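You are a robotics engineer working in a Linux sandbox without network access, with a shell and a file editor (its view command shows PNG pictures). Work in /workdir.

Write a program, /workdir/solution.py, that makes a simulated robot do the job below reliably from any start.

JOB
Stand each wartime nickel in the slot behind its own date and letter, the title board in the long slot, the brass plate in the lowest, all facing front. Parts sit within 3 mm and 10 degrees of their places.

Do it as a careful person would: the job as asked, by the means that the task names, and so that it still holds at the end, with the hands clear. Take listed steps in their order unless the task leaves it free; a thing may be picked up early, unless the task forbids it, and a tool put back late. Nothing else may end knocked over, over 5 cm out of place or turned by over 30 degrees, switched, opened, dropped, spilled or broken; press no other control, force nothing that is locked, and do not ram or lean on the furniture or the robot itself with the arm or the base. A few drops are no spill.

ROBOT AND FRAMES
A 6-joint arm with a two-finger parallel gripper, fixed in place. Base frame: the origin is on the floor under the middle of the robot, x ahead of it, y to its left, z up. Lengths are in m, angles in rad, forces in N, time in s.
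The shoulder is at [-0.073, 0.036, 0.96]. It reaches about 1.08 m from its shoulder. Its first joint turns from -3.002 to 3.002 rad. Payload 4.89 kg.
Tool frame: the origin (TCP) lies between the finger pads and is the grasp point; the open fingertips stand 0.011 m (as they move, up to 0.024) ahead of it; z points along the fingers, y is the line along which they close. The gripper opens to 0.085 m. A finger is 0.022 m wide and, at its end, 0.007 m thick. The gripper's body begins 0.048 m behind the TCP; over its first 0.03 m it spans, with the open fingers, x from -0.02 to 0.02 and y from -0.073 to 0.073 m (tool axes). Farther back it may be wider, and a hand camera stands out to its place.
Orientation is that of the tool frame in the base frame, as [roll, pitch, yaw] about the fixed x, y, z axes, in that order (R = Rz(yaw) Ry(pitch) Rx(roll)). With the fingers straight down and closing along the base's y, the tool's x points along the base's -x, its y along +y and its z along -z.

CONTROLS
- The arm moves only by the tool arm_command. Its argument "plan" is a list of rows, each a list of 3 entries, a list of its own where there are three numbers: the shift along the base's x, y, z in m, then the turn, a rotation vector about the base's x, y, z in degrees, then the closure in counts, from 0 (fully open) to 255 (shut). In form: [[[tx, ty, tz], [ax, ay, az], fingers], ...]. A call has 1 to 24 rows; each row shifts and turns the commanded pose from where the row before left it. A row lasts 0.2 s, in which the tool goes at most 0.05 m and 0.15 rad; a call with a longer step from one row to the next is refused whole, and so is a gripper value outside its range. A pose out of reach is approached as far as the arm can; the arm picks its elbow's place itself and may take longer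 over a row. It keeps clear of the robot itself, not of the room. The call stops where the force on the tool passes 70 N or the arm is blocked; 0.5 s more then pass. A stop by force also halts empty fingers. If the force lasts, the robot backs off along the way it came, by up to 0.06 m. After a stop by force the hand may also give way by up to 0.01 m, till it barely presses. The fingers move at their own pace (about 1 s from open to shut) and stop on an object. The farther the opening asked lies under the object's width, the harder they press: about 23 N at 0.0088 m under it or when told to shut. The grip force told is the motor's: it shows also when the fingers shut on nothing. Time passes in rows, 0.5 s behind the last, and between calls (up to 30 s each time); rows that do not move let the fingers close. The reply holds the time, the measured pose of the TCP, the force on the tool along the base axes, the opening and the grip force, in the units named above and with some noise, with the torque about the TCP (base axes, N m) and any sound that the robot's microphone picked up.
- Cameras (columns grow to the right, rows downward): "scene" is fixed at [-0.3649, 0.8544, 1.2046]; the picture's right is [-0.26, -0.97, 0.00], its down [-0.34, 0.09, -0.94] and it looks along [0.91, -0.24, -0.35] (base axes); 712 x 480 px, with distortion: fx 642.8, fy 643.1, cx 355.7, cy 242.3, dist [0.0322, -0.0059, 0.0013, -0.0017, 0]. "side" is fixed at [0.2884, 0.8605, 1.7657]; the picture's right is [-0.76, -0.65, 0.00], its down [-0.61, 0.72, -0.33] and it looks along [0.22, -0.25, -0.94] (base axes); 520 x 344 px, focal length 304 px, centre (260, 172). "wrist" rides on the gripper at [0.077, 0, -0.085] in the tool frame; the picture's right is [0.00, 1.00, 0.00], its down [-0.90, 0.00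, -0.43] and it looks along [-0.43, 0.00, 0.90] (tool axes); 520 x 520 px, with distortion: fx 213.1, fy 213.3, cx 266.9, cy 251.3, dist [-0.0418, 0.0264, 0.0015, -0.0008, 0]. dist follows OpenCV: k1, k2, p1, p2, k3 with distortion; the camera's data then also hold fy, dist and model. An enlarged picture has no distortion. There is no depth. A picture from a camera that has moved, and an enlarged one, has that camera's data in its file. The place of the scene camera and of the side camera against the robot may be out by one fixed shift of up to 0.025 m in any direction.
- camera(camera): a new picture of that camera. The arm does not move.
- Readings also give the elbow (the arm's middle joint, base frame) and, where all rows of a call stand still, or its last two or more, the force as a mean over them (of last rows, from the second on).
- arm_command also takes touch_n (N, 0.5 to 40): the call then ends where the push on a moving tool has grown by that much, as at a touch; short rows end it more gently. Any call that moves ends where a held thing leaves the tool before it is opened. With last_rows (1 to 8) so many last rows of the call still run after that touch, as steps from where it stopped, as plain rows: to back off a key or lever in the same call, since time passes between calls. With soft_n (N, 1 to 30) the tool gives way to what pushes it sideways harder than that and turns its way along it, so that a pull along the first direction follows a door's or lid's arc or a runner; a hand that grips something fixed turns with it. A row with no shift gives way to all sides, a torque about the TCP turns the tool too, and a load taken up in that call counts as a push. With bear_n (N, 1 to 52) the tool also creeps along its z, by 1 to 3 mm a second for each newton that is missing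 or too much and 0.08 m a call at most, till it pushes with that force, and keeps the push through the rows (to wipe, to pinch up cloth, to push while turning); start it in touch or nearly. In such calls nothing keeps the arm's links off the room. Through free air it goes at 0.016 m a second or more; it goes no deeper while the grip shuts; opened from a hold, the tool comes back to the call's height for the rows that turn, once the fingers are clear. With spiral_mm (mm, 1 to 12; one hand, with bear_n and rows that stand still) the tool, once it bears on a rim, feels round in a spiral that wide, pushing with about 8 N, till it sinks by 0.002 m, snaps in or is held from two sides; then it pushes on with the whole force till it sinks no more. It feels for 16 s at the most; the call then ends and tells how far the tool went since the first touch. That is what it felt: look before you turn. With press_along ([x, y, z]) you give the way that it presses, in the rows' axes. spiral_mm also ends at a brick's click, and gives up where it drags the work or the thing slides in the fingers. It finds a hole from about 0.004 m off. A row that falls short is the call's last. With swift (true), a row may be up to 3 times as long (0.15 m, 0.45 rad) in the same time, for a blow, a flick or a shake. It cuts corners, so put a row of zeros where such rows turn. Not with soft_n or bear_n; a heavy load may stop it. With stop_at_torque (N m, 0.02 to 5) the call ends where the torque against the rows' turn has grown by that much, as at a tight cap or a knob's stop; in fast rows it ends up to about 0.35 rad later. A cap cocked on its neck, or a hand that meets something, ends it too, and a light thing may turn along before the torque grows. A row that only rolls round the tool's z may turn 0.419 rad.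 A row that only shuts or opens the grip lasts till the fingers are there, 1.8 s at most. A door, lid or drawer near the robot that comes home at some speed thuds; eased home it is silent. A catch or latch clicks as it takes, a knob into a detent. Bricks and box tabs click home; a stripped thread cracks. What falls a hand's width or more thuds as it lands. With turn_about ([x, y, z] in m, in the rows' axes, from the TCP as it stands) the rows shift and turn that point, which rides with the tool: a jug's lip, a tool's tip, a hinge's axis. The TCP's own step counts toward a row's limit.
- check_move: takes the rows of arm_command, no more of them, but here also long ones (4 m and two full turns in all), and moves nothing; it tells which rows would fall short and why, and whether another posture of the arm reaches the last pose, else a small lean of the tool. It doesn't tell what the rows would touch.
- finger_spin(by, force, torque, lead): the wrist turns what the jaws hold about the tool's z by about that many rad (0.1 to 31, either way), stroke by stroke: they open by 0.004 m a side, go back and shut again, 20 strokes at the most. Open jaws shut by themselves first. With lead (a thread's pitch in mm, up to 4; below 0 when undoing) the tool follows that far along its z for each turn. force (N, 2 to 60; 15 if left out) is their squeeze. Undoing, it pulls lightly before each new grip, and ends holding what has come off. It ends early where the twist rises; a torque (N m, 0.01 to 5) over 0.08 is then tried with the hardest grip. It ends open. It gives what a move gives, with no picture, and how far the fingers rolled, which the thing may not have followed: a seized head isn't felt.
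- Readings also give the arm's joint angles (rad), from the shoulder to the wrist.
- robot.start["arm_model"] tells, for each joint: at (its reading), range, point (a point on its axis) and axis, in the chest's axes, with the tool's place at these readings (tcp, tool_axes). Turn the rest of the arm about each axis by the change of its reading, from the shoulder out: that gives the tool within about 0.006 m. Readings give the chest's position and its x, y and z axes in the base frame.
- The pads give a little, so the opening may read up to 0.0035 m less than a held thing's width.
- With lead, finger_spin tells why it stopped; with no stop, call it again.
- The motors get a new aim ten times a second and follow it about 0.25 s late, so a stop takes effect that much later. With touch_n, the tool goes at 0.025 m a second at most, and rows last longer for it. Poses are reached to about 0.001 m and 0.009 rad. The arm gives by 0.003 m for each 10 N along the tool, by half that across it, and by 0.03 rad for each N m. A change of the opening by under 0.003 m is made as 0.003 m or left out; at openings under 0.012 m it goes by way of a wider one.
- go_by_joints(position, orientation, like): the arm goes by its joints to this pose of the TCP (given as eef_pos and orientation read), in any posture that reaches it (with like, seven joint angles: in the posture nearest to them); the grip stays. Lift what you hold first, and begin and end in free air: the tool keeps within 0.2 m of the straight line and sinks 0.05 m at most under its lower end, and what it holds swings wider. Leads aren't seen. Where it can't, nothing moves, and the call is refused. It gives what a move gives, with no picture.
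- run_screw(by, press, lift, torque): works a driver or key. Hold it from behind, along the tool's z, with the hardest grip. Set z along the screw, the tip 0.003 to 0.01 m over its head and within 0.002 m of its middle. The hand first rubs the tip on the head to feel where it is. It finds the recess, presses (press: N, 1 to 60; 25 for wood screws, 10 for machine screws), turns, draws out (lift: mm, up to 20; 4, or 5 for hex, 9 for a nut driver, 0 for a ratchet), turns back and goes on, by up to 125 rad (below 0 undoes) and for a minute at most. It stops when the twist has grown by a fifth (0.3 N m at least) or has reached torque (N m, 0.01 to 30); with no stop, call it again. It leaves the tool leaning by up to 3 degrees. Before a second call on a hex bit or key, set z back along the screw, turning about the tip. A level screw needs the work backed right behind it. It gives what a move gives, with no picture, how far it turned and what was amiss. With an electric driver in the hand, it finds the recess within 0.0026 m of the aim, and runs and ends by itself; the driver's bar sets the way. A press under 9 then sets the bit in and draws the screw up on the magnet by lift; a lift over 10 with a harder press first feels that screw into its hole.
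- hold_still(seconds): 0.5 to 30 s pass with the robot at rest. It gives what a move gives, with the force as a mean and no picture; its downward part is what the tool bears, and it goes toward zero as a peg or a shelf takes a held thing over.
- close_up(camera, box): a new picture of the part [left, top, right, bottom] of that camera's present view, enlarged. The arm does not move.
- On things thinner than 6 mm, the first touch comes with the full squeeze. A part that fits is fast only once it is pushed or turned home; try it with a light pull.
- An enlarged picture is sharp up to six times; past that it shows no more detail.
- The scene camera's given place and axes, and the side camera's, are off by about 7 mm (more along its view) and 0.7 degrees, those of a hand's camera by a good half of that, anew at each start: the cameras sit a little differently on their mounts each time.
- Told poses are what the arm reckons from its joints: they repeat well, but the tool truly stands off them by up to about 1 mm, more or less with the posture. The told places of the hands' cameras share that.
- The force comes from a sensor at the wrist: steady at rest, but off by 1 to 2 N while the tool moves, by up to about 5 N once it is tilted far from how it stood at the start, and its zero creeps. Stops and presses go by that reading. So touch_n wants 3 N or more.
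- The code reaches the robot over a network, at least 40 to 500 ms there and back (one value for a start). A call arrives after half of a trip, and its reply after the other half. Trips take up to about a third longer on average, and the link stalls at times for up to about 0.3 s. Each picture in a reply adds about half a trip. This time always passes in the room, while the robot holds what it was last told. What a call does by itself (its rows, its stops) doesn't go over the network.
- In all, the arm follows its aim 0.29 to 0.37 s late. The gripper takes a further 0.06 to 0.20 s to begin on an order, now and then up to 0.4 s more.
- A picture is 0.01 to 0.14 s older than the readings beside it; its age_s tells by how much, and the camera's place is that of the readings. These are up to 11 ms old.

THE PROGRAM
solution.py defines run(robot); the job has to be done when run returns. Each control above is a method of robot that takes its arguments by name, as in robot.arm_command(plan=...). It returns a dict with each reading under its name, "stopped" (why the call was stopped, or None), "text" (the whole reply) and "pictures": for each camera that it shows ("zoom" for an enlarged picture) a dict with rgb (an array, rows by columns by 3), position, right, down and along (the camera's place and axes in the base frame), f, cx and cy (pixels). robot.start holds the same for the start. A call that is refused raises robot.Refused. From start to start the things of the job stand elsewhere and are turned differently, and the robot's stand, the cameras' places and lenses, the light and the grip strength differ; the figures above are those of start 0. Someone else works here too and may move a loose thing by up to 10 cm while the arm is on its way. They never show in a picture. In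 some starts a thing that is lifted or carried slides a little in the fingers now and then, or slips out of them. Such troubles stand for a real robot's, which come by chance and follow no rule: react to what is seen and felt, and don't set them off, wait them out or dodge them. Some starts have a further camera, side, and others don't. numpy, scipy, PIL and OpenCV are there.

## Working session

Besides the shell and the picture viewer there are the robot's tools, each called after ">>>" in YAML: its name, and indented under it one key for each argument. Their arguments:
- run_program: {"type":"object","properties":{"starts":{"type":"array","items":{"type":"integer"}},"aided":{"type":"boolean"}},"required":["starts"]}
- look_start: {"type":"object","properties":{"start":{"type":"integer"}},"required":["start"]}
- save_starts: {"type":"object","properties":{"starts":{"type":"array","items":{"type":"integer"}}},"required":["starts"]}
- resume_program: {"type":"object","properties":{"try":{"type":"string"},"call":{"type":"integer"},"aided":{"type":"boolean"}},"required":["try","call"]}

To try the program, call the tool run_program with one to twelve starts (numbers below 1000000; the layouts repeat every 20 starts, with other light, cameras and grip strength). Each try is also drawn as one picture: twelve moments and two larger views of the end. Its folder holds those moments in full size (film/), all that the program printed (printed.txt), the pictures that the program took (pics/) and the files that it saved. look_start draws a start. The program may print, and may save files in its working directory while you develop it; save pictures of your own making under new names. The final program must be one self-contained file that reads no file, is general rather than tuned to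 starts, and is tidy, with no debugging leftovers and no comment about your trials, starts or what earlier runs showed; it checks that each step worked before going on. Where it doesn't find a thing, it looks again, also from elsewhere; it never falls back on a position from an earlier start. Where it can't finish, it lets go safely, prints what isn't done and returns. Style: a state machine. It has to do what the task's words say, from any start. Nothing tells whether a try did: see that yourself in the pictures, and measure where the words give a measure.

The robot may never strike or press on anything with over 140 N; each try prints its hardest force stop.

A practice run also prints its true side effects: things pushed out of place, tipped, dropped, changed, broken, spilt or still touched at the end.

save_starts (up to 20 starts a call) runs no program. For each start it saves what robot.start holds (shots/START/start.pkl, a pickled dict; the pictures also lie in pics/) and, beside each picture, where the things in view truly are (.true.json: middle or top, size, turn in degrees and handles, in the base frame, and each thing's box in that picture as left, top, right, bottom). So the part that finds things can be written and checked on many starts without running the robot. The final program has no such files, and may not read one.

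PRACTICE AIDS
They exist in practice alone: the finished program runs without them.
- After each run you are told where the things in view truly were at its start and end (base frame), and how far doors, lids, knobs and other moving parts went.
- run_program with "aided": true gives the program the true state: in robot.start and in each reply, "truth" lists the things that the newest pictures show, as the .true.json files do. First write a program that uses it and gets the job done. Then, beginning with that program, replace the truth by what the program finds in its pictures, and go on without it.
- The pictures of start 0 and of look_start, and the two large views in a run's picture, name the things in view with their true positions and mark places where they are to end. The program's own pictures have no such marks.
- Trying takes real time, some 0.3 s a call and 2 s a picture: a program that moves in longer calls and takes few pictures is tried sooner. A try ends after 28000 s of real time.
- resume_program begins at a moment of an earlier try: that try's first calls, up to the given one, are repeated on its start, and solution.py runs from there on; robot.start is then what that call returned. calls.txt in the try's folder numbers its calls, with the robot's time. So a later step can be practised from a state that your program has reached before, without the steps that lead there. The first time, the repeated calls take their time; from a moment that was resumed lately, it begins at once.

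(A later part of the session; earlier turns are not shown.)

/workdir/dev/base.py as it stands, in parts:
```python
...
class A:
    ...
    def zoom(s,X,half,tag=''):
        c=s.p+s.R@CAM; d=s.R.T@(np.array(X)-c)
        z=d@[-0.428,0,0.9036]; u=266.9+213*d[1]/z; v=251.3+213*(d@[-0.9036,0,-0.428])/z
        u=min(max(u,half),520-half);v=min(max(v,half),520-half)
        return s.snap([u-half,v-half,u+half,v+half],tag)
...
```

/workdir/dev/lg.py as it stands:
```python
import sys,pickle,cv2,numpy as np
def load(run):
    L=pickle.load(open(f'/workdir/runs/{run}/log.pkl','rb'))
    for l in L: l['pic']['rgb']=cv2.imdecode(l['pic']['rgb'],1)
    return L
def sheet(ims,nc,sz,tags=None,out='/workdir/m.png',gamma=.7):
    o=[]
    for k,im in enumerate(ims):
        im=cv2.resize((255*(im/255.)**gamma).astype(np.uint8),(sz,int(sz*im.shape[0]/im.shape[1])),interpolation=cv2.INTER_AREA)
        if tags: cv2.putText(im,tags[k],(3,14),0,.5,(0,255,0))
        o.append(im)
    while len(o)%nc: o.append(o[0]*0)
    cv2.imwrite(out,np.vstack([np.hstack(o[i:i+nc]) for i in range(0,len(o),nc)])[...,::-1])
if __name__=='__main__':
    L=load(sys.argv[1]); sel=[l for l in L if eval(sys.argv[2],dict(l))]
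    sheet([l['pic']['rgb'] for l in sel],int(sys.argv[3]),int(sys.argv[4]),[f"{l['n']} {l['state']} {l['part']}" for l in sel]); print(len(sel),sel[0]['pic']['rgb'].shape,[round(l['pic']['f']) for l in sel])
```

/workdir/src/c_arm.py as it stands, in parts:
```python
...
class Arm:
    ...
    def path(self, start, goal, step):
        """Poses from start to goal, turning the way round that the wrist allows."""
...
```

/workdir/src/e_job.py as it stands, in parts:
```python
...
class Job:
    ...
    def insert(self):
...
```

>>> run_program:
  starts: [1,2,3,4,5,7]
  aided: true

```text
start 1: the program ran to its end; ended at 606 s after 340 calls; force stops 0; side effects: none; picture: runs/010_start1/film.png
truly, at the start (base frame, m): stepped coin stand middle [0.541, 0.603, 0.795], turned -50.0 degrees; wartime nickel holder middle [0.682, 0.411, 0.793], turned -47.0 degrees; wartime nickel holder middle [0.277, 0.751, 0.793], turned -33.0 degrees; wartime nickel holder middle [0.688, 0.308, 0.793], turned -47.0 degrees; wartime nickel holder middle [0.245, 0.85, 0.793], turned -33.0 degrees; wartime nickel holder middle [0.38, 0.763, 0.793], turned -33.0 degrees; wartime nickel holder middle [0.737, 0.353, 0.793], turned -47.0 degrees; wartime nickel holder middle [0.209, 0.794, 0.793], turned -33.0 degrees; wartime nickel holder middle [0.634, 0.366, 0.793], turned -47.0 degrees; wartime nickel holder middle [0.743, 0.249, 0.793], turned -47.0 degrees; wartime nickel holder middle [0.344, 0.708, 0.793], turned -33.0 degrees; wartime nickel holder middle [0.312, 0.806, 0.793], turned -33.0 degrees; title board middle [0.788, 0.4, 0.81], turned -47.0 degrees; brass plate middle [0.35, 0.865, 0.782], turned -33.0 degrees
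truly, at the end (base frame, m): stepped coin stand middle [0.541, 0.604, 0.795], turned -50.0 degrees; wartime nickel holder middle [0.446, 0.646, 0.806], turned -49.0 degrees; wartime nickel holder middle [0.486, 0.597, 0.806], turned -50.0 degrees; wartime nickel holder middle [0.527, 0.549, 0.806], turned -49.0 degrees; wartime nickel holder middle [0.568, 0.502, 0.806], turned -50.0 degrees; wartime nickel holder middle [0.482, 0.677, 0.826], turned -50.0 degrees; wartime nickel holder middle [0.523, 0.629, 0.826], turned -49.0 degrees; wartime nickel holder middle [0.563, 0.581, 0.826], turned -49.0 degrees; wartime nickel holder middle [0.604, 0.533, 0.826], turned -49.0 degrees; wartime nickel holder middle [0.539, 0.684, 0.846], turned -49.0 degrees; wartime nickel holder middle [0.58, 0.636, 0.846], turned -50.0 degrees; wartime nickel holder middle [0.62, 0.588, 0.846], turned -50.0 degrees; title board middle [0.607, 0.66, 0.854], turned -50.0 degrees; brass plate middle [0.474, 0.546, 0.78], turned -49.0 degrees; first nickel board middle [0.314, 0.808, 0.768], turned -33.0 degrees; second nickel board middle [0.738, 0.354, 0.774], turned -47.0 degrees
All parts stand in their slots.

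start 2: the program did not end by itself; ended at 71024 s after 33762 calls; force stops 0; side effects: none; picture: runs/010_start2/film.png
truly, at the start (base frame, m): stepped coin stand middle [0.535, 0.632, 0.795], turned -42.0 degrees; wartime nickel holder middle [0.722, 0.465, 0.793], turned -37.0 degrees; wartime nickel holder middle [0.31, 0.8, 0.793], turned -39.0 degrees; wartime nickel holder middle [0.746, 0.364, 0.793], turned -37.0 degrees; wartime nickel holder middle [0.29, 0.902, 0.793], turned -39.0 degrees; wartime nickel holder middle [0.414, 0.8, 0.793], turned -39.0 degrees; wartime nickel holder middle [0.786, 0.417, 0.793], turned -37.0 degrees; wartime nickel holder middle [0.249, 0.851, 0.793], turned -39.0 degrees; wartime nickel holder middle [0.682, 0.412, 0.793], turned -37.0 degrees; wartime nickel holder middle [0.81, 0.316, 0.793], turned -37.0 degrees; wartime nickel holder middle [0.372, 0.749, 0.793], turned -39.0 degrees; wartime nickel holder middle [0.352, 0.851, 0.793], turned -39.0 degrees; title board middle [0.828, 0.473, 0.81], turned -37.0 degrees; brass plate middle [0.397, 0.905, 0.782], turned -39.0 degrees; first nickel board middle [0.354, 0.852, 0.768], turned -39.0 degrees
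truly, at the end (base frame, m): stepped coin stand middle [0.535, 0.632, 0.795], turned -42.0 degrees; wartime nickel holder middle [0.722, 0.465, 0.793], turned -37.0 degrees; wartime nickel holder middle [0.31, 0.8, 0.793], turned -39.0 degrees; wartime nickel holder middle [0.746, 0.364, 0.793], turned -37.0 degrees; wartime nickel holder middle [0.29, 0.902, 0.793], turned -39.0 degrees; wartime nickel holder middle [0.414, 0.8, 0.793], turned -39.0 degrees; wartime nickel holder middle [0.786, 0.417, 0.793], turned -37.0 degrees; wartime nickel holder middle [0.249, 0.851, 0.793], turned -39.0 degrees; wartime nickel holder middle [0.682, 0.412, 0.793], turned -37.0 degrees; wartime nickel holder middle [0.81, 0.316, 0.793], turned -37.0 degrees; wartime nickel holder middle [0.372, 0.749, 0.793], turned -39.0 degrees; wartime nickel holder middle [0.352, 0.851, 0.793], turned -39.0 degrees; title board middle [0.828, 0.473, 0.81], turned -37.0 degrees; brass plate middle [0.397, 0.905, 0.782], turned -39.0 degrees; second nickel board middle [0.787, 0.418, 0.774], turned -37.0 degrees; first nickel board middle [0.354, 0.852, 0.768], turned -39.0 degrees

start 3: the program ran to its end; ended at 646 s after 351 calls; force stops 0; side effects: none; picture: runs/010_start3/film.png
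truly, at the start (base frame, m): stepped coin stand middle [0.678, 0.639, 0.796], turned -147.0 degrees; wartime nickel holder middle [0.759, 0.452, 0.793], turned -47.0 degrees; wartime nickel holder middle [0.307, 0.785, 0.793], turned -48.0 degrees; wartime nickel holder middle [0.765, 0.348, 0.793], turned -47.0 degrees; wartime nickel holder middle [0.302, 0.889, 0.793], turned -48.0 degrees; wartime nickel holder middle [0.41, 0.77, 0.793], turned -48.0 degrees; wartime nickel holder middle [0.813, 0.393, 0.793], turned -47.0 degrees; wartime nickel holder middle [0.253, 0.845, 0.793], turned -48.0 degrees; wartime nickel holder middle [0.71, 0.407, 0.793], turned -47.0 degrees; wartime nickel holder middle [0.819, 0.29, 0.793], turned -47.0 degrees; wartime nickel holder middle [0.361, 0.726, 0.793], turned -48.0 degrees; wartime nickel holder middle [0.356, 0.83, 0.793], turned -48.0 degrees; title board middle [0.864, 0.441, 0.81], turned -47.0 degrees; brass plate middle [0.408, 0.876, 0.782], turned -48.0 degrees
truly, at the end (base frame, m): stepped coin stand middle [0.678, 0.639, 0.796], turned -147.0 degrees; wartime nickel holder middle [0.757, 0.45, 0.793], turned -47.0 degrees; wartime nickel holder middle [0.679, 0.695, 0.807], turned -147.0 degrees; wartime nickel holder middle [0.627, 0.66, 0.807], turned -147.0 degrees; wartime nickel holder middle [0.574, 0.626, 0.806], turned -147.0 degrees; wartime nickel holder middle [0.409, 0.769, 0.793], turned -48.0 degrees; wartime nickel holder middle [0.706, 0.655, 0.827], turned -147.0 degrees; wartime nickel holder middle [0.653, 0.62, 0.827], turned -147.0 degrees; wartime nickel holder middle [0.601, 0.586, 0.826], turned -146.0 degrees; wartime nickel holder middle [0.758, 0.632, 0.848], turned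 -147.0 degrees; wartime nickel holder middle [0.705, 0.597, 0.847], turned -147.0 degrees; wartime nickel holder middle [0.653, 0.562, 0.847], turned -147.0 degrees; title board middle [0.726, 0.567, 0.856], turned -147.0 degrees; brass plate middle [0.63, 0.713, 0.781], turned -147.0 degrees; first nickel board middle [0.356, 0.83, 0.768], turned -48.0 degrees; nickel middle [0.733, 0.894, 0.763], turned 35.0 degrees
Not done: 1942 P, 1943 S

start 4: the program ran to its end; ended at 384 s after 213 calls; force stops 0; side effects: none; picture: runs/010_start4/film.png
truly, at the start (base frame, m): stepped coin stand middle [0.487, 0.62, 0.795], turned -52.0 degrees; wartime nickel holder middle [0.654, 0.463, 0.793], turned -42.0 degrees; wartime nickel holder middle [0.237, 0.825, 0.793], turned -51.0 degrees; wartime nickel holder middle [0.669, 0.361, 0.793], turned -42.0 degrees; wartime nickel holder middle [0.238, 0.929, 0.793], turned -51.0 degrees; wartime nickel holder middle [0.339, 0.805, 0.793], turned -51.0 degrees; wartime nickel holder middle [0.713, 0.41, 0.793], turned -42.0 degrees; wartime nickel holder middle [0.187, 0.887, 0.793], turned -51.0 degrees; wartime nickel holder middle [0.609, 0.414, 0.793], turned -42.0 degrees; wartime nickel holder middle [0.728, 0.307, 0.793], turned -42.0 degrees; wartime nickel holder middle [0.288, 0.763, 0.793], turned -51.0 degrees; wartime nickel holder middle [0.289, 0.867, 0.793], turned -51.0 degrees; title board middle [0.76, 0.462, 0.81], turned -42.0 degrees; brass plate middle [0.343, 0.911, 0.782], turned -51.0 degrees
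truly, at the end (base frame, m): stepped coin stand middle [0.487, 0.62, 0.795], turned -52.0 degrees; wartime nickel holder middle [0.655, 0.465, 0.793], turned -42.0 degrees; wartime nickel holder middle [0.431, 0.617, 0.806], turned -52.0 degrees; wartime nickel holder middle [0.47, 0.567, 0.806], turned -52.0 degrees; wartime nickel holder middle [0.509, 0.518, 0.806], turned -52.0 degrees; wartime nickel holder middle [0.356, 0.792, 0.802], turned -60.0 degrees; wartime nickel holder middle [0.469, 0.646, 0.826], turned -52.0 degrees; wartime nickel holder middle [0.508, 0.597, 0.826], turned -52.0 degrees; wartime nickel holder middle [0.609, 0.422, 0.78], turned -39.0 degrees; wartime nickel holder middle [0.728, 0.307, 0.793], turned -42.0 degrees; wartime nickel holder middle [0.288, 0.763, 0.793], turned -51.0 degrees; wartime nickel holder middle [0.289, 0.867, 0.793], turned -51.0 degrees; title board middle [0.76, 0.462, 0.81], turned -42.0 degrees; brass plate middle [0.343, 0.911, 0.782], turned -51.0 degrees; second nickel board middle [0.714, 0.411, 0.774], turned -42.0 degrees; nickel middle [0.876, 0.656, 0.763], turned -35.0 degrees
Not done: 1942 P, 1943 S, 1944 S, 1945 P, 1945 D, 1945 S, title board, brass plate

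start 5: the program ran to its end; ended at 524 s after 250 calls; force stops 0; side effects: none; picture: runs/010_start5/film.png
truly, at the start (base frame, m): stepped coin stand middle [0.441, 0.602, 0.795], turned -46.0 degrees; wartime nickel holder middle [0.639, 0.436, 0.793], turned -56.0 degrees; wartime nickel holder middle [0.216, 0.764, 0.793], turned -44.0 degrees; wartime nickel holder middle [0.629, 0.333, 0.793], turned -56.0 degrees; wartime nickel holder middle [0.205, 0.867, 0.793], turned -44.0 degrees; wartime nickel holder middle [0.319, 0.755, 0.793], turned -44.0 degrees; wartime nickel holder middle [0.684, 0.37, 0.793], turned -56.0 degrees; wartime nickel holder middle [0.158, 0.819, 0.793], turned -44.0 degrees; wartime nickel holder middle [0.584, 0.399, 0.793], turned -56.0 degrees; wartime nickel holder middle [0.675, 0.267, 0.793], turned -56.0 degrees; wartime nickel holder middle [0.273, 0.708, 0.793], turned -44.0 degrees; wartime nickel holder middle [0.262, 0.811, 0.793], turned -44.0 degrees; title board middle [0.742, 0.41, 0.81], turned -56.0 degrees; brass plate middle [0.311, 0.861, 0.782], turned -44.0 degrees; first nickel board middle [0.263, 0.812, 0.768], turned -44.0 degrees
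truly, at the end (base frame, m): stepped coin stand middle [0.438, 0.603, 0.795], turned -47.0 degrees; wartime nickel holder middle [0.34, 0.64, 0.806], turned -46.0 degrees; wartime nickel holder middle [0.383, 0.594, 0.806], turned -46.0 degrees; wartime nickel holder middle [0.629, 0.332, 0.793], turned -55.0 degrees; wartime nickel holder middle [0.469, 0.502, 0.806], turned -47.0 degrees; wartime nickel holder middle [0.374, 0.672, 0.826], turned -47.0 degrees; wartime nickel holder middle [0.418, 0.627, 0.826], turned -47.0 degrees; wartime nickel holder middle [0.157, 0.818, 0.793], turned -44.0 degrees; wartime nickel holder middle [0.583, 0.397, 0.793], turned -55.0 degrees; wartime nickel holder middle [0.674, 0.266, 0.793], turned -55.0 degrees; wartime nickel holder middle [0.272, 0.707, 0.793], turned -44.0 degrees; wartime nickel holder middle [0.261, 0.81, 0.793], turned -44.0 degrees; title board middle [0.74, 0.409, 0.81], turned -55.0 degrees; brass plate middle [0.31, 0.86, 0.782], turned -44.0 degrees; first nickel board middle [0.262, 0.811, 0.768], turned -44.0 degrees; nickel middle [0.516, 0.96, 0.763], turned 30.0 degrees
truly, parts that move: scale tare button slides from 0 (shut) to 2 (open) mm: -0 at the start, -0 to -0 on the way, -0 at the end
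Not done: 1943 P, 1944 D, 1944 S, 1945 P, 1945 D, 1945 S, title board, brass plate

start 7: the program ran to its end; ended at 937 s after 394 calls; force stops 0; side effects: none; picture: runs/010_start7/film.png
truly, at the start (base frame, m): stepped coin stand middle [0.478, 0.596, 0.795], turned -42.0 degrees; wartime nickel holder middle [0.615, 0.413, 0.793], turned -41.0 degrees; wartime nickel holder middle [0.213, 0.763, 0.793], turned -46.0 degrees; wartime nickel holder middle [0.632, 0.311, 0.793], turned -41.0 degrees; wartime nickel holder middle [0.204, 0.867, 0.793], turned -46.0 degrees; wartime nickel holder middle [0.316, 0.752, 0.793], turned -46.0 degrees; wartime nickel holder middle [0.675, 0.361, 0.793], turned -41.0 degrees; wartime nickel holder middle [0.157, 0.821, 0.793], turned -46.0 degrees; wartime nickel holder middle [0.572, 0.363, 0.793], turned -41.0 degrees; wartime nickel holder middle [0.693, 0.259, 0.793], turned -41.0 degrees; wartime nickel holder middle [0.269, 0.706, 0.793], turned -46.0 degrees; wartime nickel holder middle [0.26, 0.81, 0.793], turned -46.0 degrees; title board middle [0.721, 0.414, 0.81], turned -41.0 degrees; brass plate middle [0.31, 0.859, 0.782], turned -46.0 degrees
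truly, at the end (base frame, m): stepped coin stand middle [0.478, 0.596, 0.795], turned -42.0 degrees; wartime nickel holder middle [0.376, 0.624, 0.806], turned -41.0 degrees; wartime nickel holder middle [0.423, 0.582, 0.806], turned -42.0 degrees; wartime nickel holder middle [0.632, 0.31, 0.793], turned -40.0 degrees; wartime nickel holder middle [0.518, 0.499, 0.806], turned -42.0 degrees; wartime nickel holder middle [0.409, 0.66, 0.826], turned -42.0 degrees; wartime nickel holder middle [0.456, 0.618, 0.826], turned -42.0 degrees; wartime nickel holder middle [0.502, 0.576, 0.826], turned -42.0 degrees; wartime nickel holder middle [0.571, 0.362, 0.793], turned -40.0 degrees; wartime nickel holder middle [0.693, 0.258, 0.793], turned -40.0 degrees; wartime nickel holder middle [0.511, 0.633, 0.846], turned -42.0 degrees; wartime nickel holder middle [0.558, 0.591, 0.846], turned -42.0 degrees; title board middle [0.535, 0.66, 0.854], turned -42.0 degrees; brass plate middle [0.309, 0.857, 0.782], turned -46.0 degrees; second nickel board middle [0.676, 0.362, 0.774], turned -40.0 degrees; nickel middle [0.84, 0.62, 0.763], turned -35.0 degrees
Not done: 1943 P, 1944 S, 1945 P, brass plate
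```

```bash
cd /workdir; du -sh runs/010*; head -12 runs/010_start2/dev.txt | cut -c1-200; for s in 1 3; do echo == $s; grep -v "choose\|lift\|release\|insert" runs/010_start$s/dev.txt | cut -c1-170 | head -44; done
```

```text
42M	runs/010_start1
6.7G	runs/010_start2
31M	runs/010_start3
31M	runs/010_start4
31M	runs/010_start5
57M	runs/010_start7
[0-2 t3 c1.0] find_stand  err[  1.9 -10.7   9.4] yaw-0.6 tilt0 [529.2 622.7 769.4] -42.64
[2-14 t28 c1.1] calibrate mount[0. 0. 0. 0. 0. 0.] table 0.7602 err[  1.9 -10.7   9.4] yaw-0.6 tilt0 [529.2 622.7 769.4] -42.64
[14-16 t33 c0.8] find_stand  err[  0.7 -10.3   9.5] yaw-0.6 tilt0 [528.6 623.9 769.5] -42.63
[16-28 t58 c1.0] calibrate mount[0. 0. 0. 0. 0. 0.] table 0.7602 err[  0.7 -10.3   9.5] yaw-0.6 tilt0 [528.6 623.9 769.5] -42.63
[28-30 t63 c1.0] find_stand  err[  0.8 -10.4   9.6] yaw-0.6 tilt0 [528.6 623.8 769.6] -42.62
[30-42 t88 c1.3] calibrate mount[0. 0. 0. 0. 0. 0.] table 0.7602 err[  0.8 -10.4   9.6] yaw-0.6 tilt0 [528.6 623.8 769.6] -42.62
[42-44 t93 c0.7] find_stand  err[  0.6 -10.1   9.2] yaw-0.6 tilt0 [528.6 624.2 769.2] -42.62
[44-56 t118 c0.9] calibrate mount[0. 0. 0. 0. 0. 0.] table 0.7602 err[  0.6 -10.1   9.2] yaw-0.6 tilt0 [528.6 624.2 769.2] -42.62
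[56-58 t123 c0.6] find_stand  err[  0.5 -10.5   9.9] yaw-0.6 tilt0 [528.3 623.9 769.9] -42.62
[58-70 t147 c0.9] calibrate mount[0. 0. 0. 0. 0. 0.] table 0.7602 err[  0.5 -10.5   9.9] yaw-0.6 tilt0 [528.3 623.9 769.9] -42.62
[70-72 t152 c0.8] find_stand  err[  0.7 -10.2   9.4] yaw-0.6 tilt0 [528.7 624.  769.4] -42.64
[72-84 t176 c0.9] calibrate mount[0. 0. 0. 0. 0. 0.] table 0.7602 err[  0.7 -10.2   9.4] yaw-0.6 tilt0 [528.7 624.  769.4] -42.64
== 1
[0-2 t3 c1.0] find_stand  err[-1.  -3.4  0.7] yaw0.8 tilt0 [537.7 601.4 760.8] -49.24
[2-14 t30 c3.0] calibrate mount[-4.2  2.6  1.2 -3.9  2.6  3.3] table 0.7608 err[0.4 1.1 0.8] yaw0.5 tilt0 [542.2 603.5 760.8] -49.45
[14-18 t44 c5.0] survey missing []
[18-20 t51 c0.3] sight_part err[0.4 0.6 0.6] yaw0.1 tilt0
[20-29 t66 c0.3] take faces=True cost=0.0 z=[ 0.  0. -1.] x=[-1.  0.  0.] spare=174 w=0.0064
    hover err[-0.5  0.2  1. ] yaw-0.0 tilt0 w 0.0064
[31-33 t72 c0.2] sight_slot  err[0.4 1.3 0.6] yaw0.6 tilt0 [542.2 603.6 760.6] -49.44
    hover err[ 0.3 -0.5  0.7] yaw-0.2 tilt0 w 0.0064
    push [-0.2 -0.2  0.2] gap 0.2 False [-0.8, -0.3, 12.5] [-0.08, -0.06, -0.02]
[43-45 t93 c0.1] verify [-0.   0.5 -1.2] [-0.8  0.   0.4] err[0.9 0.5 0.6] yaw-0.4 tilt0
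[45-48 t101 c0.4] sight_part err[-0.1  0.1  0.6] yaw0.2 tilt0
[48-56 t114 c0.2] take faces=True cost=0.0 z=[ 0.  0. -1.] x=[1. 0. 0.] spare=140 w=0.0064
    hover err[-0.1 -0.2  0.7] yaw0.2 tilt0 w 0.0064
[58-60 t121 c0.1] sight_slot  err[0.4 1.2 0.4] yaw0.5 tilt0 [542.3 603.5 760.4] -49.47
    hover err[0.2 0.3 0.3] yaw0.3 tilt1 w 0.0064
    push [-0.1 -0.5  0. ] gap 0.0 False [0.4, 0.2, 12.2] [-0.09, 0.02, -0.01]
[67-69 t137 c0.1] verify [-0.1  0.3 -1.1] [-0.9  0.  -0.1] err[0.1 1.2 0.3] yaw0.5 tilt0
[69-71 t141 c0.3] sight_part err[0.8 0.5 0.6] yaw-0.1 tilt0
[71-82 t158 c0.2] take faces=True cost=0.0 z=[ 0.  0. -1.] x=[1. 0. 0.] spare=221 w=0.0064
    hover err[ 0.6 -0.1  0.4] yaw-0.1 tilt0 w 0.0064
[84-86 t164 c0.2] sight_slot  err[0.4 1.1 0.5] yaw0.5 tilt0 [542.2 603.4 760.5] -49.51
    hover err[ 0.3 -0.3  0.3] yaw-0.4 tilt0 w 0.0064
    push [-0.1 -0.9 -0.2] gap -0.2 False [0.6, 0.4, 12.6] [-0.05, 0.07, -0.01]
[96-98 t185 c0.1] verify [-0.   0.2 -1.2] [-1.4  0.2  0.4] err[-0.1  1.   0.5] yaw-0.5 tilt0
[98-100 t189 c0.3] sight_part err[0.7 0.1 0.6] yaw0.2 tilt0
[100-107 t201 c0.2] take faces=True cost=0.0 z=[ 0.  0. -1.] x=[1. 0. 0.] spare=51 w=0.0064
    hover err[0.2 0.3 0.3] yaw0.1 tilt0 w 0.0064
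[109-111 t208 c0.1] sight_slot  err[0.5 1.1 0.5] yaw0.5 tilt0 [542.3 603.4 760.5] -49.49
    hover err[1.3 0.2 0.8] yaw0.3 tilt0 w 0.0064
    push [ 0.4 -0.2  7.7] gap 7.7 False [-0.3, -0.2, 10.4] [-0.02, 0.07, 0.06]
    push [1.5 0.1 8.6] gap 8.6 False [-2.2, 0.5, 12.2] [-0.11, 0.05, 0.03]
    push [-0.1 -0.3  0.1] gap 0.1 False [-1.2, -1.0, 10.8] [-0.2, 0.17, -0.01]
[133-135 t248 c0.1] verify [-0.9  0.5 -0.9] [-1.   0.   0.1] err[0.7 0.4 0.3] yaw0.5 tilt0
[135-137 t251 c0.3] sight_part err[ 0.1 -0.1  0.6] yaw0.2 tilt0
[137-141 t260 c0.2] take faces=True cost=0.0 z=[ 0.  0. -1.] x=[1. 0. 0.] spare=92 w=0.0064
    hover err[0.  0.  0.7] yaw0.2 tilt0 w 0.0064
[143-145 t266 c0.2] sight_slot  err[1.1 0.5 0.6] yaw0.6 tilt0 [542.2 603.6 760.6] -49.42
    hover err[-0.1  0.1  0.7] yaw0.2 tilt0 w 0.0064
    push [-0.5  0.4 -0.2] gap -0.2 False [0.3, 0.5, 11.2] [-0.12, -0.06, 0.0]
[155-157 t287 c0.1] verify [-0.6  0.9 -1.3] [-1.5 -0.1 -0.2] err[ 0.4 -0.1  0.6] yaw0.6 tilt0
[157-159 t291 c0.3] sight_part err[ 0.4 -0.   0.6] yaw-0.1 tilt0
[159-166 t304 c0.1] take faces=True cost=0.0 z=[ 0.  0. -1.] x=[1. 0. 0.] spare=159 w=0.0064
    hover err[0.4 0.4 1. ] yaw-0.1 tilt0 w 0.0064
[168-170 t310 c0.2] sight_slot  err[1.2 0.6 0.9] yaw0.5 tilt0 [542.3 603.6 760.9] -49.46
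== 3
[0-2 t5 c0.9] find_stand  err[ -6.5   0.1 -11.1] yaw0.1 tilt1 [683.9 642.6 749.9] -146.93
[2-14 t31 c3.3] calibrate mount[  2.   -1.6 -12.7  -2.3  -0.4  -2.7] table 0.7618 err[-0.4  0.4  0.8] yaw0.2 tilt1 [678.9 639.  761.8] -146.78
[14-20 t52 c6.8] survey missing []
[20-22 t59 c0.5] sight_part err[ 0.5 -1.4  1.5] yaw-0.0 tilt0
[22-22 t59 c0.4] take 
[22-24 t64 c0.5] sight_part err[ 0.5 -1.1  1.6] yaw-0.3 tilt0
[24-35 t80 c0.4] take faces=True cost=0.3 z=[-0.1  0.  -1. ] x=[ 1.   0.  -0.1] spare=110 w=0.0064
    hover err[0.6 0.3 1.7] yaw-0.4 tilt0 w 0.0064
[37-40 t90 c0.2] sight_slot  err[-0.4  0.4  0.8] yaw0.2 tilt1 [678.8 639.1 761.9] -146.80
    hover err[ 1.1 -0.5  1.2] yaw-0.2 tilt1 w 0.0064
    push [ 1.2 -0.9  0.9] gap 0.9 False [-0.3, -0.1, 12.9] [-0.04, 0.2, 0.02]
[50-53 t114 c0.1] verify [ 0.5  0.5 -1.4] [-1.1  0.2 -0.2] err[-0.3  0.9  1.1] yaw0.2 tilt1
[53-56 t123 c0.2] sight_part err[ 0.5 -1.3  1.6] yaw-0.4 tilt0
[56-62 t134 c0.1] take faces=True cost=0.0 z=[ 0.  0. -1.] x=[1. 0. 0.] spare=135 w=0.0064
    hover err[-0.4  0.3  1.6] yaw-0.4 tilt0 w 0.0064
[64-67 t143 c0.2] sight_slot  err[-0.7  0.2  1. ] yaw0.2 tilt1 [679.  639.3 762. ] -146.79
    hover err[-0.5  0.1  1.8] yaw0.3 tilt1 w 0.0064
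    push [ 0.2 -0.1  0.7] gap 0.7 False [0.4, -0.3, 11.7] [0.06, 0.05, 0.02]
[74-76 t160 c0.1] verify [ 0.3  0.5 -1.3] [-1.5 -0.2 -0.1] err[-0.3 -0.   0.6] yaw0.2 tilt1
[76-78 t165 c0.3] sight_part err[ 0.9 -1.5  1.6] yaw-0.3 tilt0
[78-85 t177 c0.3] take faces=True cost=1.3 z=[-0.1  0.  -1. ] x=[ 1.   0.  -0.1] spare=19 w=0.0064
    hover err[0.8 0.3 1.5] yaw-0.4 tilt0 w 0.0064
[87-90 t187 c0.2] sight_slot  err[-0.5  0.5  0.8] yaw0.2 tilt1 [678.9 639.  761.8] -146.80
    hover err[0.9 0.3 1.2] yaw0.2 tilt0 w 0.0064
    push [ 1.  -0.5  0.7] gap 0.6 False [0.5, 0.8, 12.0] [0.0, 0.1, 0.01]
[100-102 t206 c0.1] verify [ 0.4  0.4 -1.3] [-1. -0. -0.] err[-0.   0.8  0.9] yaw0.2 tilt1
[102-104 t209 c0.4] sight_part err[ 0.9 -1.3  1.6] yaw0.2 tilt0
[104-104 t209 c0.3] take faces=True cost=1.3 z=[-0.1  0.  -1. ] x=[ 1.   0.  -0.1] spare=138 w=0.0168
[104-106 t214 c0.3] sight_part err[ 0.7 -0.8  1.6] yaw-0.5 tilt0
[106-114 t226 c0.3] take faces=True cost=0.3 z=[-0.1  0.  -1. ] x=[ 1.   0.  -0.1] spare=66 w=0.0064
    hover err[0.7 0.5 1.9] yaw0.3 tilt0 w 0.0064
[116-119 t236 c0.1] sight_slot  err[-0.6  0.5  0.8] yaw0.2 tilt1 [679.1 639.  761.8] -146.78
    hover err[ 0.9 -0.2  0.8] yaw-0.1 tilt0 w 0.0064
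    push [ 1.1 -0.5  0.6] gap 0.6 False [0.3, 0.5, 11.9] [0.09, -0.01, -0.02]
[129-132 t260 c0.1] verify [ 0.4  0.2 -1.5] [-1.   0.2  0.2] err[0.3 0.8 1.1] yaw0.2 tilt1
[132-135 t268 c0.2] sight_part err[ 0.6 -1.7  1.6] yaw-0.0 tilt0
[135-145 t283 c0.1] take faces=True cost=0.0 z=[ 0.  0. -1.] x=[1. 0. 0.] spare=57 w=0.0064
    hover err[ 0.6 -0.2  1.6] yaw-0.0 tilt0 w 0.0064
[147-150 t293 c0.2] sight_slot  err[-0.7  0.5  0.9] yaw0.2 tilt1 [679.1 639.1 761.9] -146.79
    hover err[ 0.5 -0.6  1.2] yaw-0.2 tilt1 w 0.0064
    push [ 1.3 -0.6  0.4] gap 0.3 False [-1.2, -0.8, 11.3] [-0.07, 0.2, 0.03]
[157-159 t309 c0.1] verify [ 0.5  0.5 -1.6] [-0.7  0.1 -0.2] err[-0.3  0.5  0.6] yaw0.2 tilt1
[159-161 t315 c0.3] sight_part err[ 0.8 -1.6  1.6] yaw-0.7 tilt0
[161-171 t330 c0.2] take faces=True cost=0.0 z=[ 0.  0. -1.] x=[1. 0. 0.] spare=158 w=0.0064
```

```bash
cd /workdir
cd runs/010_start2 && ls -la | head; ls pics | sort -n | head -30 | tr '\n' ' '; mkdir keep && for f in $(ls pics | sort -n | head -30); do mv pics/$f keep/; done; rm -rf pics log.pkl; head -30 dev.txt > d && mv d dev.txt; cd ../..; df -h . | tail -1
for s in 4 5 7; do echo == $s; grep -v "lift\|release\|insert\|verify" runs/010_start$s/dev.txt | cut -c1-130 | awk '/hover/ && !/w 0.0064/ {print; next} /hover/ {if ($0 ~ /tilt[2-9]|tilt[0-9][0-9]|[2-9]\.[0-9].*\] yaw/) print; next} /sight_slot/ {next} {print}' | sed 's/take faces.*spare/take spare/' | head -70; done
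```

```text
total 3964
drwxr-xr-x  4 agent agent    4096 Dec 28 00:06 .
drwxr-xr-x 16 agent agent    4096 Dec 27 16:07 ..
-rw-r--r--  1 agent agent  878335 Jan  1  1970 calls.txt
-rw-r--r--  1 agent agent  574718 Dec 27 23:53 dev.txt
drwxr-xr-x  2 agent agent    4096 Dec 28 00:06 film
-rw-r--r--  1 agent agent 1419243 Jan  1  1970 film.png
drwxr-xr-x  2 agent agent 1101824 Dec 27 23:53 pics
-rw-r--r--  1 agent agent       0 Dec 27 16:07 printed.txt
-rw-r--r--  1 agent agent   54335 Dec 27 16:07 solution.py
000_scene.json 000_scene.png 000_side.json 000_side.png 000_wrist.json 000_wrist.png 002_zoom.json 002_zoom.png 005_zoom.json 005_zoom.png 007_zoom.json 007_zoom.png 010_zoom.json 010_zoom.png 013_zoom.json 013_zoom.png 015_zoom.json 015_zoom.png 018_zoom.json 018_zoom.png 021_zoom.json 021_zoom.png 023_zoom.json 023_zoom.png 026_zoom.json 026_zoom.png 028_zoom.json 028_zoom.png 031_zoom.json 031_zoom.png /dev/vda        252G  1.9G   80G   3% /
== 4
[0-2 t4 c0.8] find_stand  err[ 3.6  0.3 -2.3] yaw0.2 tilt0 [489.5 617.3 757.7] -51.82
[2-14 t30 c3.3] calibrate mount[ 4.5 -0.7 -3.2 -3.7 -2.2  0.3] table 0.7603 err[-0.5  0.4  0.3] yaw0.2 tilt0 [487.  620.5 760.3] -
[14-26 t75 c15.3] survey missing ['brass plate']
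[26-26 t75 c0.0] choose 1942 P
[26-28 t82 c0.3] sight_part err[-0.6  0.   0.1] yaw0.1 tilt0
[28-37 t96 c0.2] take spare=167 w=0.0065
    hover err[ 0.1  0.3 -0.3] yaw-0.1 tilt0 w 0.0065
   STOP 40 stopped in row 6: the held thing left the tool; the commanded pose is now the measured one
   EMPTY 40 [0.6232, 0.4986, 0.9336] 100.4
[41-45 t106 c0.1] lost 
[45-45 t106 c0.0] choose 1942 S
[45-47 t110 c0.2] sight_part err[-0.   0.8  0.1] yaw0.1 tilt0
[47-58 t127 c0.2] take spare=77 w=0.0065
    hover err[-0.2  0.1  0.8] yaw-0.2 tilt0 w 0.0065
    hover err[-0.5  0.2 -0.1] yaw0.2 tilt0 w 0.0065
    push [-0.3 -0.   0.2] gap 0.2 False [0.1, -0.1, 10.8] [-0.04, 0.05, 0.01]
[71-71 t151 c0.0] choose 1943 P
[71-73 t155 c0.3] sight_part err[ 0.1 -0.3  0.1] yaw0.1 tilt0
[73-80 t168 c0.2] take spare=214 w=0.0065
    hover err[ 0.2 -0.4 -0.1] yaw0.2 tilt0 w 0.0065
    hover err[-0.1  0.2  0.2] yaw0.3 tilt0 w 0.0065
    push [-0.1 -0.  -0.4] gap -0.4 False [0.0, 0.6, 10.3] [-0.08, 0.03, 0.0]
[93-93 t190 c0.0] choose 1943 D
[93-95 t194 c0.3] sight_part err[-0.2  0.5  0.1] yaw0.1 tilt0
[95-103 t208 c0.3] take spare=8 w=0.0065
    hover err[-0.2  0.2 -0.3] yaw0.4 tilt3 w 0.0065
    hover err[-0.9 -0.   3.9] yaw0.4 tilt7 w 0.0065
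    push [-0.2 -0.8  9.4] gap 9.6 False [-1.9, 0.6, 11.7] [-0.3, -0.01, 0.0]
    push [ 1.7 -0.2  9.3] gap 9.6 False [-0.2, 3.3, 11.1] [-0.13, 0.01, 0.02]
    push [-2.6 -0.4  5.4] gap 4.8 False [0.8, 0.3, 10.6] [0.21, 0.11, -0.03]
[128-128 t248 c0.0] choose 1943 S
[128-130 t252 c0.3] sight_part err[0.1 0.1 0.1] yaw0.1 tilt0
[130-141 t269 c0.2] take spare=69 w=0.0065
    hover err[-0.5 -0.1  0. ] yaw0.5 tilt0 w 0.0065
   STOP 144 stopped in row 9: the held thing left the tool; the commanded pose is now the measured one
   TEXT 144 heard: thud
   EMPTY 144 [0.3901, 0.7622, 0.9437] 273.1
[145-149 t278 c0.1] lost 
[149-149 t278 c0.0] choose 1944 P
[149-151 t282 c0.3] sight_part err[-0.1  0.2  0.1] yaw0.1 tilt0
[151-157 t294 c0.2] take spare=149 w=0.0065
    hover err[-0.2 -0.1 -0.1] yaw0.4 tilt0 w 0.0065
    hover err[-0.4  0.3  0.5] yaw0.1 tilt0 w 0.0065
    push [ 0.1 -0.3 -0.3] gap -0.3 False [-0.1, 0.2, 11.0] [-0.08, 0.01, 0.01]
[170-170 t316 c0.0] choose 1944 D
[170-172 t319 c0.2] sight_part err[-0.5  0.4  0.1] yaw0.1 tilt0
[172-183 t336 c0.2] take spare=23 w=0.0065
    hover err[-0.3  0.1  0.1] yaw-0.5 tilt0 w 0.0065
    hover err[0.  0.2 0.3] yaw-0.3 tilt0 w 0.0065
    push [-0.5 -0.5 -0.2] gap -0.2 False [-0.6, -0.1, 11.1] [0.02, -0.04, 0.0]
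[196-196 t360 c0.0] choose 1944 S
[196-198 t363 c0.3] sight_part err[0.1 0.5 0.1] yaw0.1 tilt0
[198-208 t379 c0.2] take spare=234 w=0.0065
    hover err[-0.9 -0.1  0.7] yaw0.0 tilt0 w 0.0065
   STOP 211 stopped in row 6: the held thing left the tool; the commanded pose is now the measured one
   EMPTY 211 [0.6044, 0.4283, 0.9301] 382.5
   EMPTY 213 [0.6044, 0.4283, 0.9301] 384.2
[212-213 t384 c0.0] finish 
== 5
[0-2 t4 c0.9] find_stand  err[ 0.6 -2.9 -5.6] yaw-0.5 tilt0 [439.5 599.7 754.4] -46.48
[2-14 t31 c3.5] calibrate mount[-1.9  5.2 -3.5  4.4  8.2 -8.4] table 0.7604 err[ 0.4 -2.   0.4] yaw0.2 tilt0 [439.9 600.3 760.4] -
[14-26 t76 c14.4] survey missing ['1943 P', '1944 S', '1945 P']
[26-26 t76 c0.0] choose 1942 P
[26-28 t83 c0.2] sight_part err[-0.6 -1.5  0.2] yaw0.9 tilt0
[28-39 t100 c0.2] take spare=198 w=0.0063
    hover err[-0.8 -0.3  0.2] yaw0.1 tilt0 w 0.0063
    hover err[-0.1 -0.2  6.8] yaw0.2 tilt0 w 0.0063
    push [-0.   0.8  6.5] gap 6.5 False [1.4, 0.7, 10.9] [0.06, 0.17, -0.03]
    push [ 0.8 -0.6  7. ] gap 7.0 False [1.5, 1.6, 11.4] [0.12, 0.4, -0.02]
    push [-0.5  0.2  6.5] gap 6.4 False [1.0, -0.2, 12.6] [-0.39, -0.13, -0.02]
    push [-0.3  0.   6.4] gap 6.4 False [-0.4, -1.1, 13.3] [-0.06, 0.24, -0.13]
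    push [ 0.2 -1.1  6.4] gap 6.4 False [2.4, 3.6, 10.6] [0.25, 0.1, -0.02]
    push [ 3.5 -1.4  6.6] gap 6.6 False [-1.5, -0.4, 12.7] [0.06, 0.55, -0.02]
    push [-4.4  1.5  6.6] gap 6.5 False [1.8, -0.3, 12.1] [-0.34, -0.13, -0.16]
[90-90 t185 c0.0] choose 1942 S
[90-92 t188 c0.2] sight_part err[-0.4 -1.7  0.2] yaw0.1 tilt0
[92-103 t206 c0.3] take spare=138 w=0.0063
    hover err[-0.5 -0.1  0.5] yaw0.1 tilt1 w 0.0063
    hover err[-0.5 -0.8  0. ] yaw-0.3 tilt1 w 0.0063
    push [-1.3  0.8  0.1] gap 0.1 False [0.5, 0.0, 11.1] [0.0, 0.12, -0.01]
[119-119 t234 c0.0] choose 1943 P
[119-131 t273 c13.6] survey missing ['1943 P', '1944 S', '1945 P']
[131-131 t273 c0.0] choose 1943 D
[131-133 t280 c0.3] sight_part err[-0.5 -0.4  0.3] yaw0.2 tilt0
[133-144 t298 c0.2] take spare=42 w=0.0063
    hover err[-0.7  0.4 -0.1] yaw0.1 tilt0 w 0.0063
    hover err[-0.6 -0.6  0.3] yaw0.4 tilt0 w 0.0063
    push [-1.1  0.1 -0. ] gap -0.0 False [-0.5, 0.3, 12.5] [-0.16, 0.12, -0.02]
[160-160 t327 c0.0] choose 1943 P
[160-172 t366 c13.1] survey missing ['1943 P', '1944 S', '1945 P']
[172-172 t366 c0.0] choose 1943 P
[172-184 t408 c13.5] survey missing ['1943 P', '1944 S', '1945 P']
[184-184 t408 c0.0] choose 1943 S
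[184-186 t415 c0.3] sight_part err[-1.1 -1.1  0.2] yaw0.4 tilt0
[186-194 t429 c0.2] take spare=124 w=0.0063
    hover err[-0.7  0.4 -0.5] yaw0.2 tilt0 w 0.0063
    hover err[-0.4 -0.2 -0.2] yaw-0.3 tilt0 w 0.0063
    push [-1.1  1.1 -0.3] gap -0.3 False [1.0, 0.4, 11.5] [0.05, 0.07, 0.0]
[206-206 t451 c0.0] choose 1944 P
[206-208 t455 c0.3] sight_part err[ 0.2 -0.9  0.2] yaw0.1 tilt0
[208-216 t469 c0.2] take spare=198 w=0.0063
    hover err[-0.   0.2  0. ] yaw0.2 tilt0 w 0.0063
    hover err[-0.4  0.4 -0.2] yaw-0.1 tilt0 w 0.0063
    push [-0.1  0.7 -0.3] gap -0.3 False [-0.3, 0.4, 11.9] [-0.17, -0.08, -0.01]
[232-232 t497 c0.0] choose 1944 D
[232-234 t500 c0.3] sight_part err[-1.  -1.2  0.2] yaw0.4 tilt0
[234-245 t518 c0.3] take spare=99 w=0.0063
    hover err[-0.5 -0.5  0.6] yaw0.4 tilt0 w 0.0063
   STOP 248 stopped in row 6: the held thing left the tool; the commanded pose is now the measured one
   EMPTY 248 [0.1912, 0.7953, 0.9321] 522.3
   EMPTY 250 [0.1915, 0.7951, 0.9322] 524.3
[249-250 t524 c0.0] finish 
== 7
[0-2 t3 c1.0] find_stand  err[-2.3  4.5 -3.2] yaw0.6 tilt0 [479.3 600.9 756.8] -41.39
[2-14 t29 c3.1] calibrate mount[-0.5 -2.8 -4.3  2.5 -2.5  4.2] table 0.7595 err[ 0.2 -0.7 -0.5] yaw0.4 tilt0 [477.7 595.3 759.5] -
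[14-26 t72 c14.3] survey missing ['1943 P', '1944 S', '1945 P', 'brass plate']
[26-26 t72 c0.0] choose 1942 P
[26-28 t79 c0.3] sight_part err[-0.1 -1.3 -0.6] yaw0.4 tilt0
[28-38 t95 c0.2] take spare=230 w=0.0065
    hover err[-0.2  0.3 -0.4] yaw0.0 tilt0 w 0.0065
    hover err[-0.1 -0.2 -0.9] yaw0.0 tilt0 w 0.0065
    push [-0.4  0.2 -0.4] gap -0.4 False [0.9, 0.4, 12.1] [0.05, 0.16, 0.01]
[54-54 t122 c0.0] choose 1942 S
[54-56 t125 c0.3] sight_part err[-0.2 -0.7 -0.6] yaw0.4 tilt0
[56-63 t137 c0.2] take spare=143 w=0.0065
    hover err[ 0.1  0.3 -0.4] yaw-0.0 tilt0 w 0.0065
    hover err[ 0.6 -0.1 -0.7] yaw0.1 tilt0 w 0.0065
    push [-0.7  0.1 -0.2] gap -0.2 False [0.9, 0.8, 12.0] [0.06, 0.08, 0.02]
[79-79 t164 c0.0] choose 1943 P
[79-91 t202 c12.2] survey missing ['1943 P', '1944 S', '1945 P', 'brass plate']
[91-91 t202 c0.0] choose 1943 D
[91-93 t209 c0.2] sight_part err[ 0.5 -1.2 -0.6] yaw0.3 tilt0
[93-100 t221 c0.2] take spare=42 w=0.0065
    hover err[-0.4 -0.3 -0.9] yaw0.4 tilt0 w 0.0065
    hover err[-0.   0.3 -0. ] yaw0.3 tilt0 w 0.0065
    push [-0.1  0.1 -0.1] gap -0.1 False [0.6, 0.1, 11.6] [-0.13, -0.03, 0.01]
[113-113 t245 c0.0] choose 1943 P
[113-125 t284 c14.8] survey missing ['1943 P', '1944 S', '1945 P', 'brass plate']
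[125-125 t284 c0.0] choose 1943 P
[125-137 t326 c13.3] survey missing ['1943 P', '1944 S', '1945 P', 'brass plate']
[137-137 t326 c0.0] choose 1943 S
[137-139 t333 c0.2] sight_part err[-0.1 -1.2 -0.6] yaw0.4 tilt0
[139-150 t350 c0.2] take spare=126 w=0.0065
    hover err[-0.3 -0.5 -0.5] yaw0.3 tilt0 w 0.0065
    hover err[-0.4  0.3 -0.7] yaw0.3 tilt0 w 0.0065
    push [-0.3  0.3 -0.2] gap -0.2 False [1.2, -0.2, 10.6] [-0.11, 0.06, 0.03]
[166-166 t376 c0.0] choose 1944 P
[166-168 t380 c0.3] sight_part err[ 0.6 -1.  -0.6] yaw0.4 tilt0
[168-172 t389 c0.2] take spare=207 w=0.0065
    hover err[-0.2  0.1 -0.8] yaw0.4 tilt0 w 0.0065
    hover err[-0.   0.1 -1. ] yaw0.5 tilt0 w 0.0065
    push [ 0.1  0.6 -0.4] gap -0.4 False [0.5, 1.4, 11.6] [0.07, 0.09, 0.02]
[188-188 t416 c0.0] choose 1944 D
[188-190 t420 c0.3] sight_part err[ 0.2 -0.8 -0.6] yaw0.0 tilt0
[190-197 t432 c0.2] take spare=94 w=0.0065
    hover err[ 0.2 -0.9 -0.9] yaw-0.2 tilt0 w 0.0065
    hover err[-0.1  0.2 -1.4] yaw0.3 tilt0 w 0.0065
    push [-0.2 -0.1 -1. ] gap -1.0 False [0.9, 1.2, 11.5] [0.04, 0.02, 0.01]
[213-213 t459 c0.0] choose 1944 S
[213-225 t498 c13.5] survey missing ['1943 P', '1944 S', '1945 P', 'brass plate']
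[225-225 t498 c0.0] choose 1944 S
[225-237 t538 c13.2] survey missing ['1943 P', '1944 S', '1945 P', 'brass plate']
[237-237 t538 c0.0] choose 1944 S
[237-249 t579 c13.4] survey missing ['1943 P', '1944 S', '1945 P', 'brass plate']
[249-249 t579 c0.0] choose 1945 P
[249-261 t619 c12.1] survey missing ['1943 P', '1944 S', '1945 P', 'brass plate']
[261-261 t619 c0.0] choose 1945 D
[261-263 t626 c0.1] sight_part err[-0.1 -1.  -0.6] yaw0.2 tilt0
[263-267 t634 c0.0] take spare=185 w=0.0065
    hover err[ 0.5 -0.6 -0.6] yaw-0.1 tilt0 w 0.0065
    hover err[ 0.1 -0.3 -0.9] yaw0.3 tilt0 w 0.0065
    push [-0.   0.3 -0.2] gap -0.2 False [0.3, 0.9, 13.2] [-0.03, 0.01, 0.04]
[283-283 t661 c0.0] choose 1945 S
[283-285 t664 c0.1] sight_part err[-0.2 -0.7 -0.6] yaw0.1 tilt0
[285-293 t677 c0.0] take spare=90 w=0.0065
    hover err[ 0.3 -0.7 -0.6] yaw-0.0 tilt0 w 0.0065
    hover err[ 0.2 -0.1 -0.7] yaw0.2 tilt0 w 0.0065
    push [ 0.2 -0.1 -0.2] gap -0.2 False [0.4, -0.3, 13.4] [-0.19, 0.01, 0.04]
[309-309 t703 c0.0] choose 1945 P
[309-321 t741 c12.7] survey missing ['1943 P', '1944 S', '1945 P', 'brass plate']
[321-321 t741 c0.0] choose 1945 P
[321-333 t782 c12.9] survey missing ['1943 P', '1944 S', '1945 P', 'brass plate']
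[333-333 t782 c0.0] choose title board
```

```bash
cd /workdir && python3 - <<'E'
import sys; sys.path.insert(0,'dev')
from lg import *
ims=[];tags=[]
L=load('010_start4')
for l in L:
    if l['state']=='lost' and l['pic']['rgb'].shape[1]>600: ims.append(l['pic']['rgb'][150:480,60:500]); tags.append(str(l['n']))
for s in (4,5):
    f=sorted(__import__('glob').glob(f'runs/010_start{s}/film/*'))[-1]; i=cv2.imread(f)[...,::-1]; print(i.shape); ims.append(i[150:480,60:500]); tags.append(f'end {s}')
sheet(ims,2,660,tags)
for s in (4,5):
  L=load(f'010_start{s}')
  for t in L[-1]['truth']:
    if t['tilt']>2: print(s,t)
E
```

```text
(400, 640, 3)
(400, 640, 3)
4 {'name': 'wartime nickel holder', 'centre': [0.655, 0.465, 0.793], 'size': [0.05, 0.006, 0.05], 'yaw': -42.0, 'tilt': 7, 'foot_top_z': [0.768, 0.818]}
4 {'name': 'wartime nickel holder', 'centre': [0.609, 0.422, 0.78], 'size': [0.05, 0.006, 0.05], 'yaw': -39.0, 'tilt': 90, 'foot_top_z': [0.777, 0.783]}
```

View /workdir/m.png

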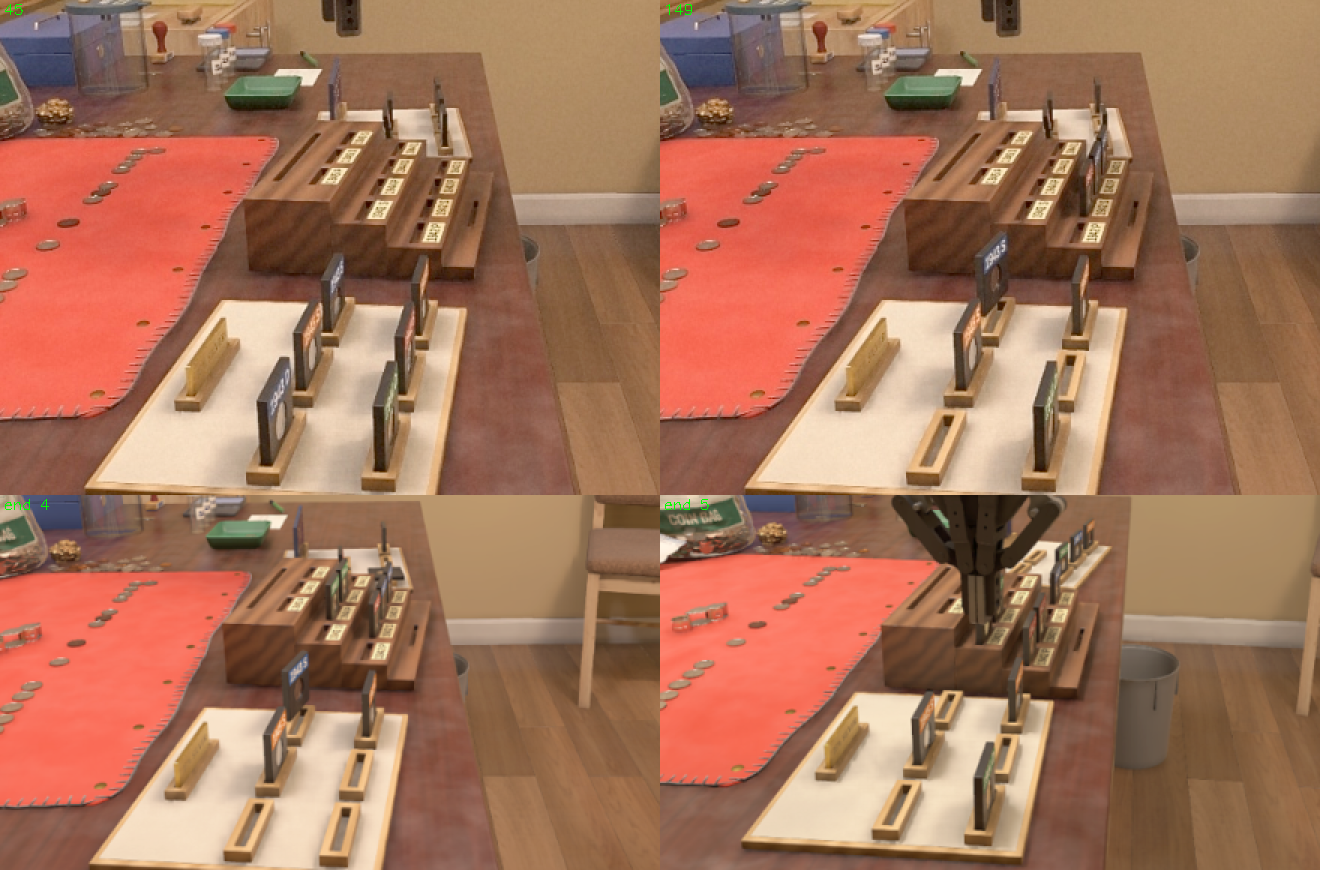

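```bash
cd /workdir && ls -l --time-style=full-iso runs/010_start*/dev.txt runs/010_start*/printed.txt | awk '{print $7,$9}'; python3 - <<'E'
import sys; sys.path.insert(0,'dev')
from lg import *
import glob
fs=sorted(glob.glob('runs/010_start2/keep/*zoom.png'))[:7]
ims=[cv2.imread(f)[...,::-1] for f in fs]; tags=[f[-12:] for f in fs]
L=load('010_start7'); sel=[l for l in L if l['state']=='survey'][:5]
ims+=[l['pic']['rgb'] for l in sel]; tags+=[str(l['n']) for l in sel]
sheet(ims,4,330,tags,gamma=.8)
E
```

```text
16:11:43.695069256 runs/010_start1/dev.txt
16:11:43.695069256 runs/010_start1/printed.txt
00:08:39.761784140 runs/010_start2/dev.txt
16:07:06.815361826 runs/010_start2/printed.txt
16:12:03.883068349 runs/010_start3/dev.txt
16:12:03.883068349 runs/010_start3/printed.txt
16:10:23.939072838 runs/010_start4/dev.txt
16:10:23.931072838 runs/010_start4/printed.txt
16:11:46.043069151 runs/010_start5/dev.txt
16:11:46.043069151 runs/010_start5/printed.txt
16:15:38.895058694 runs/010_start7/dev.txt
16:15:38.895058694 runs/010_start7/printed.txt
```

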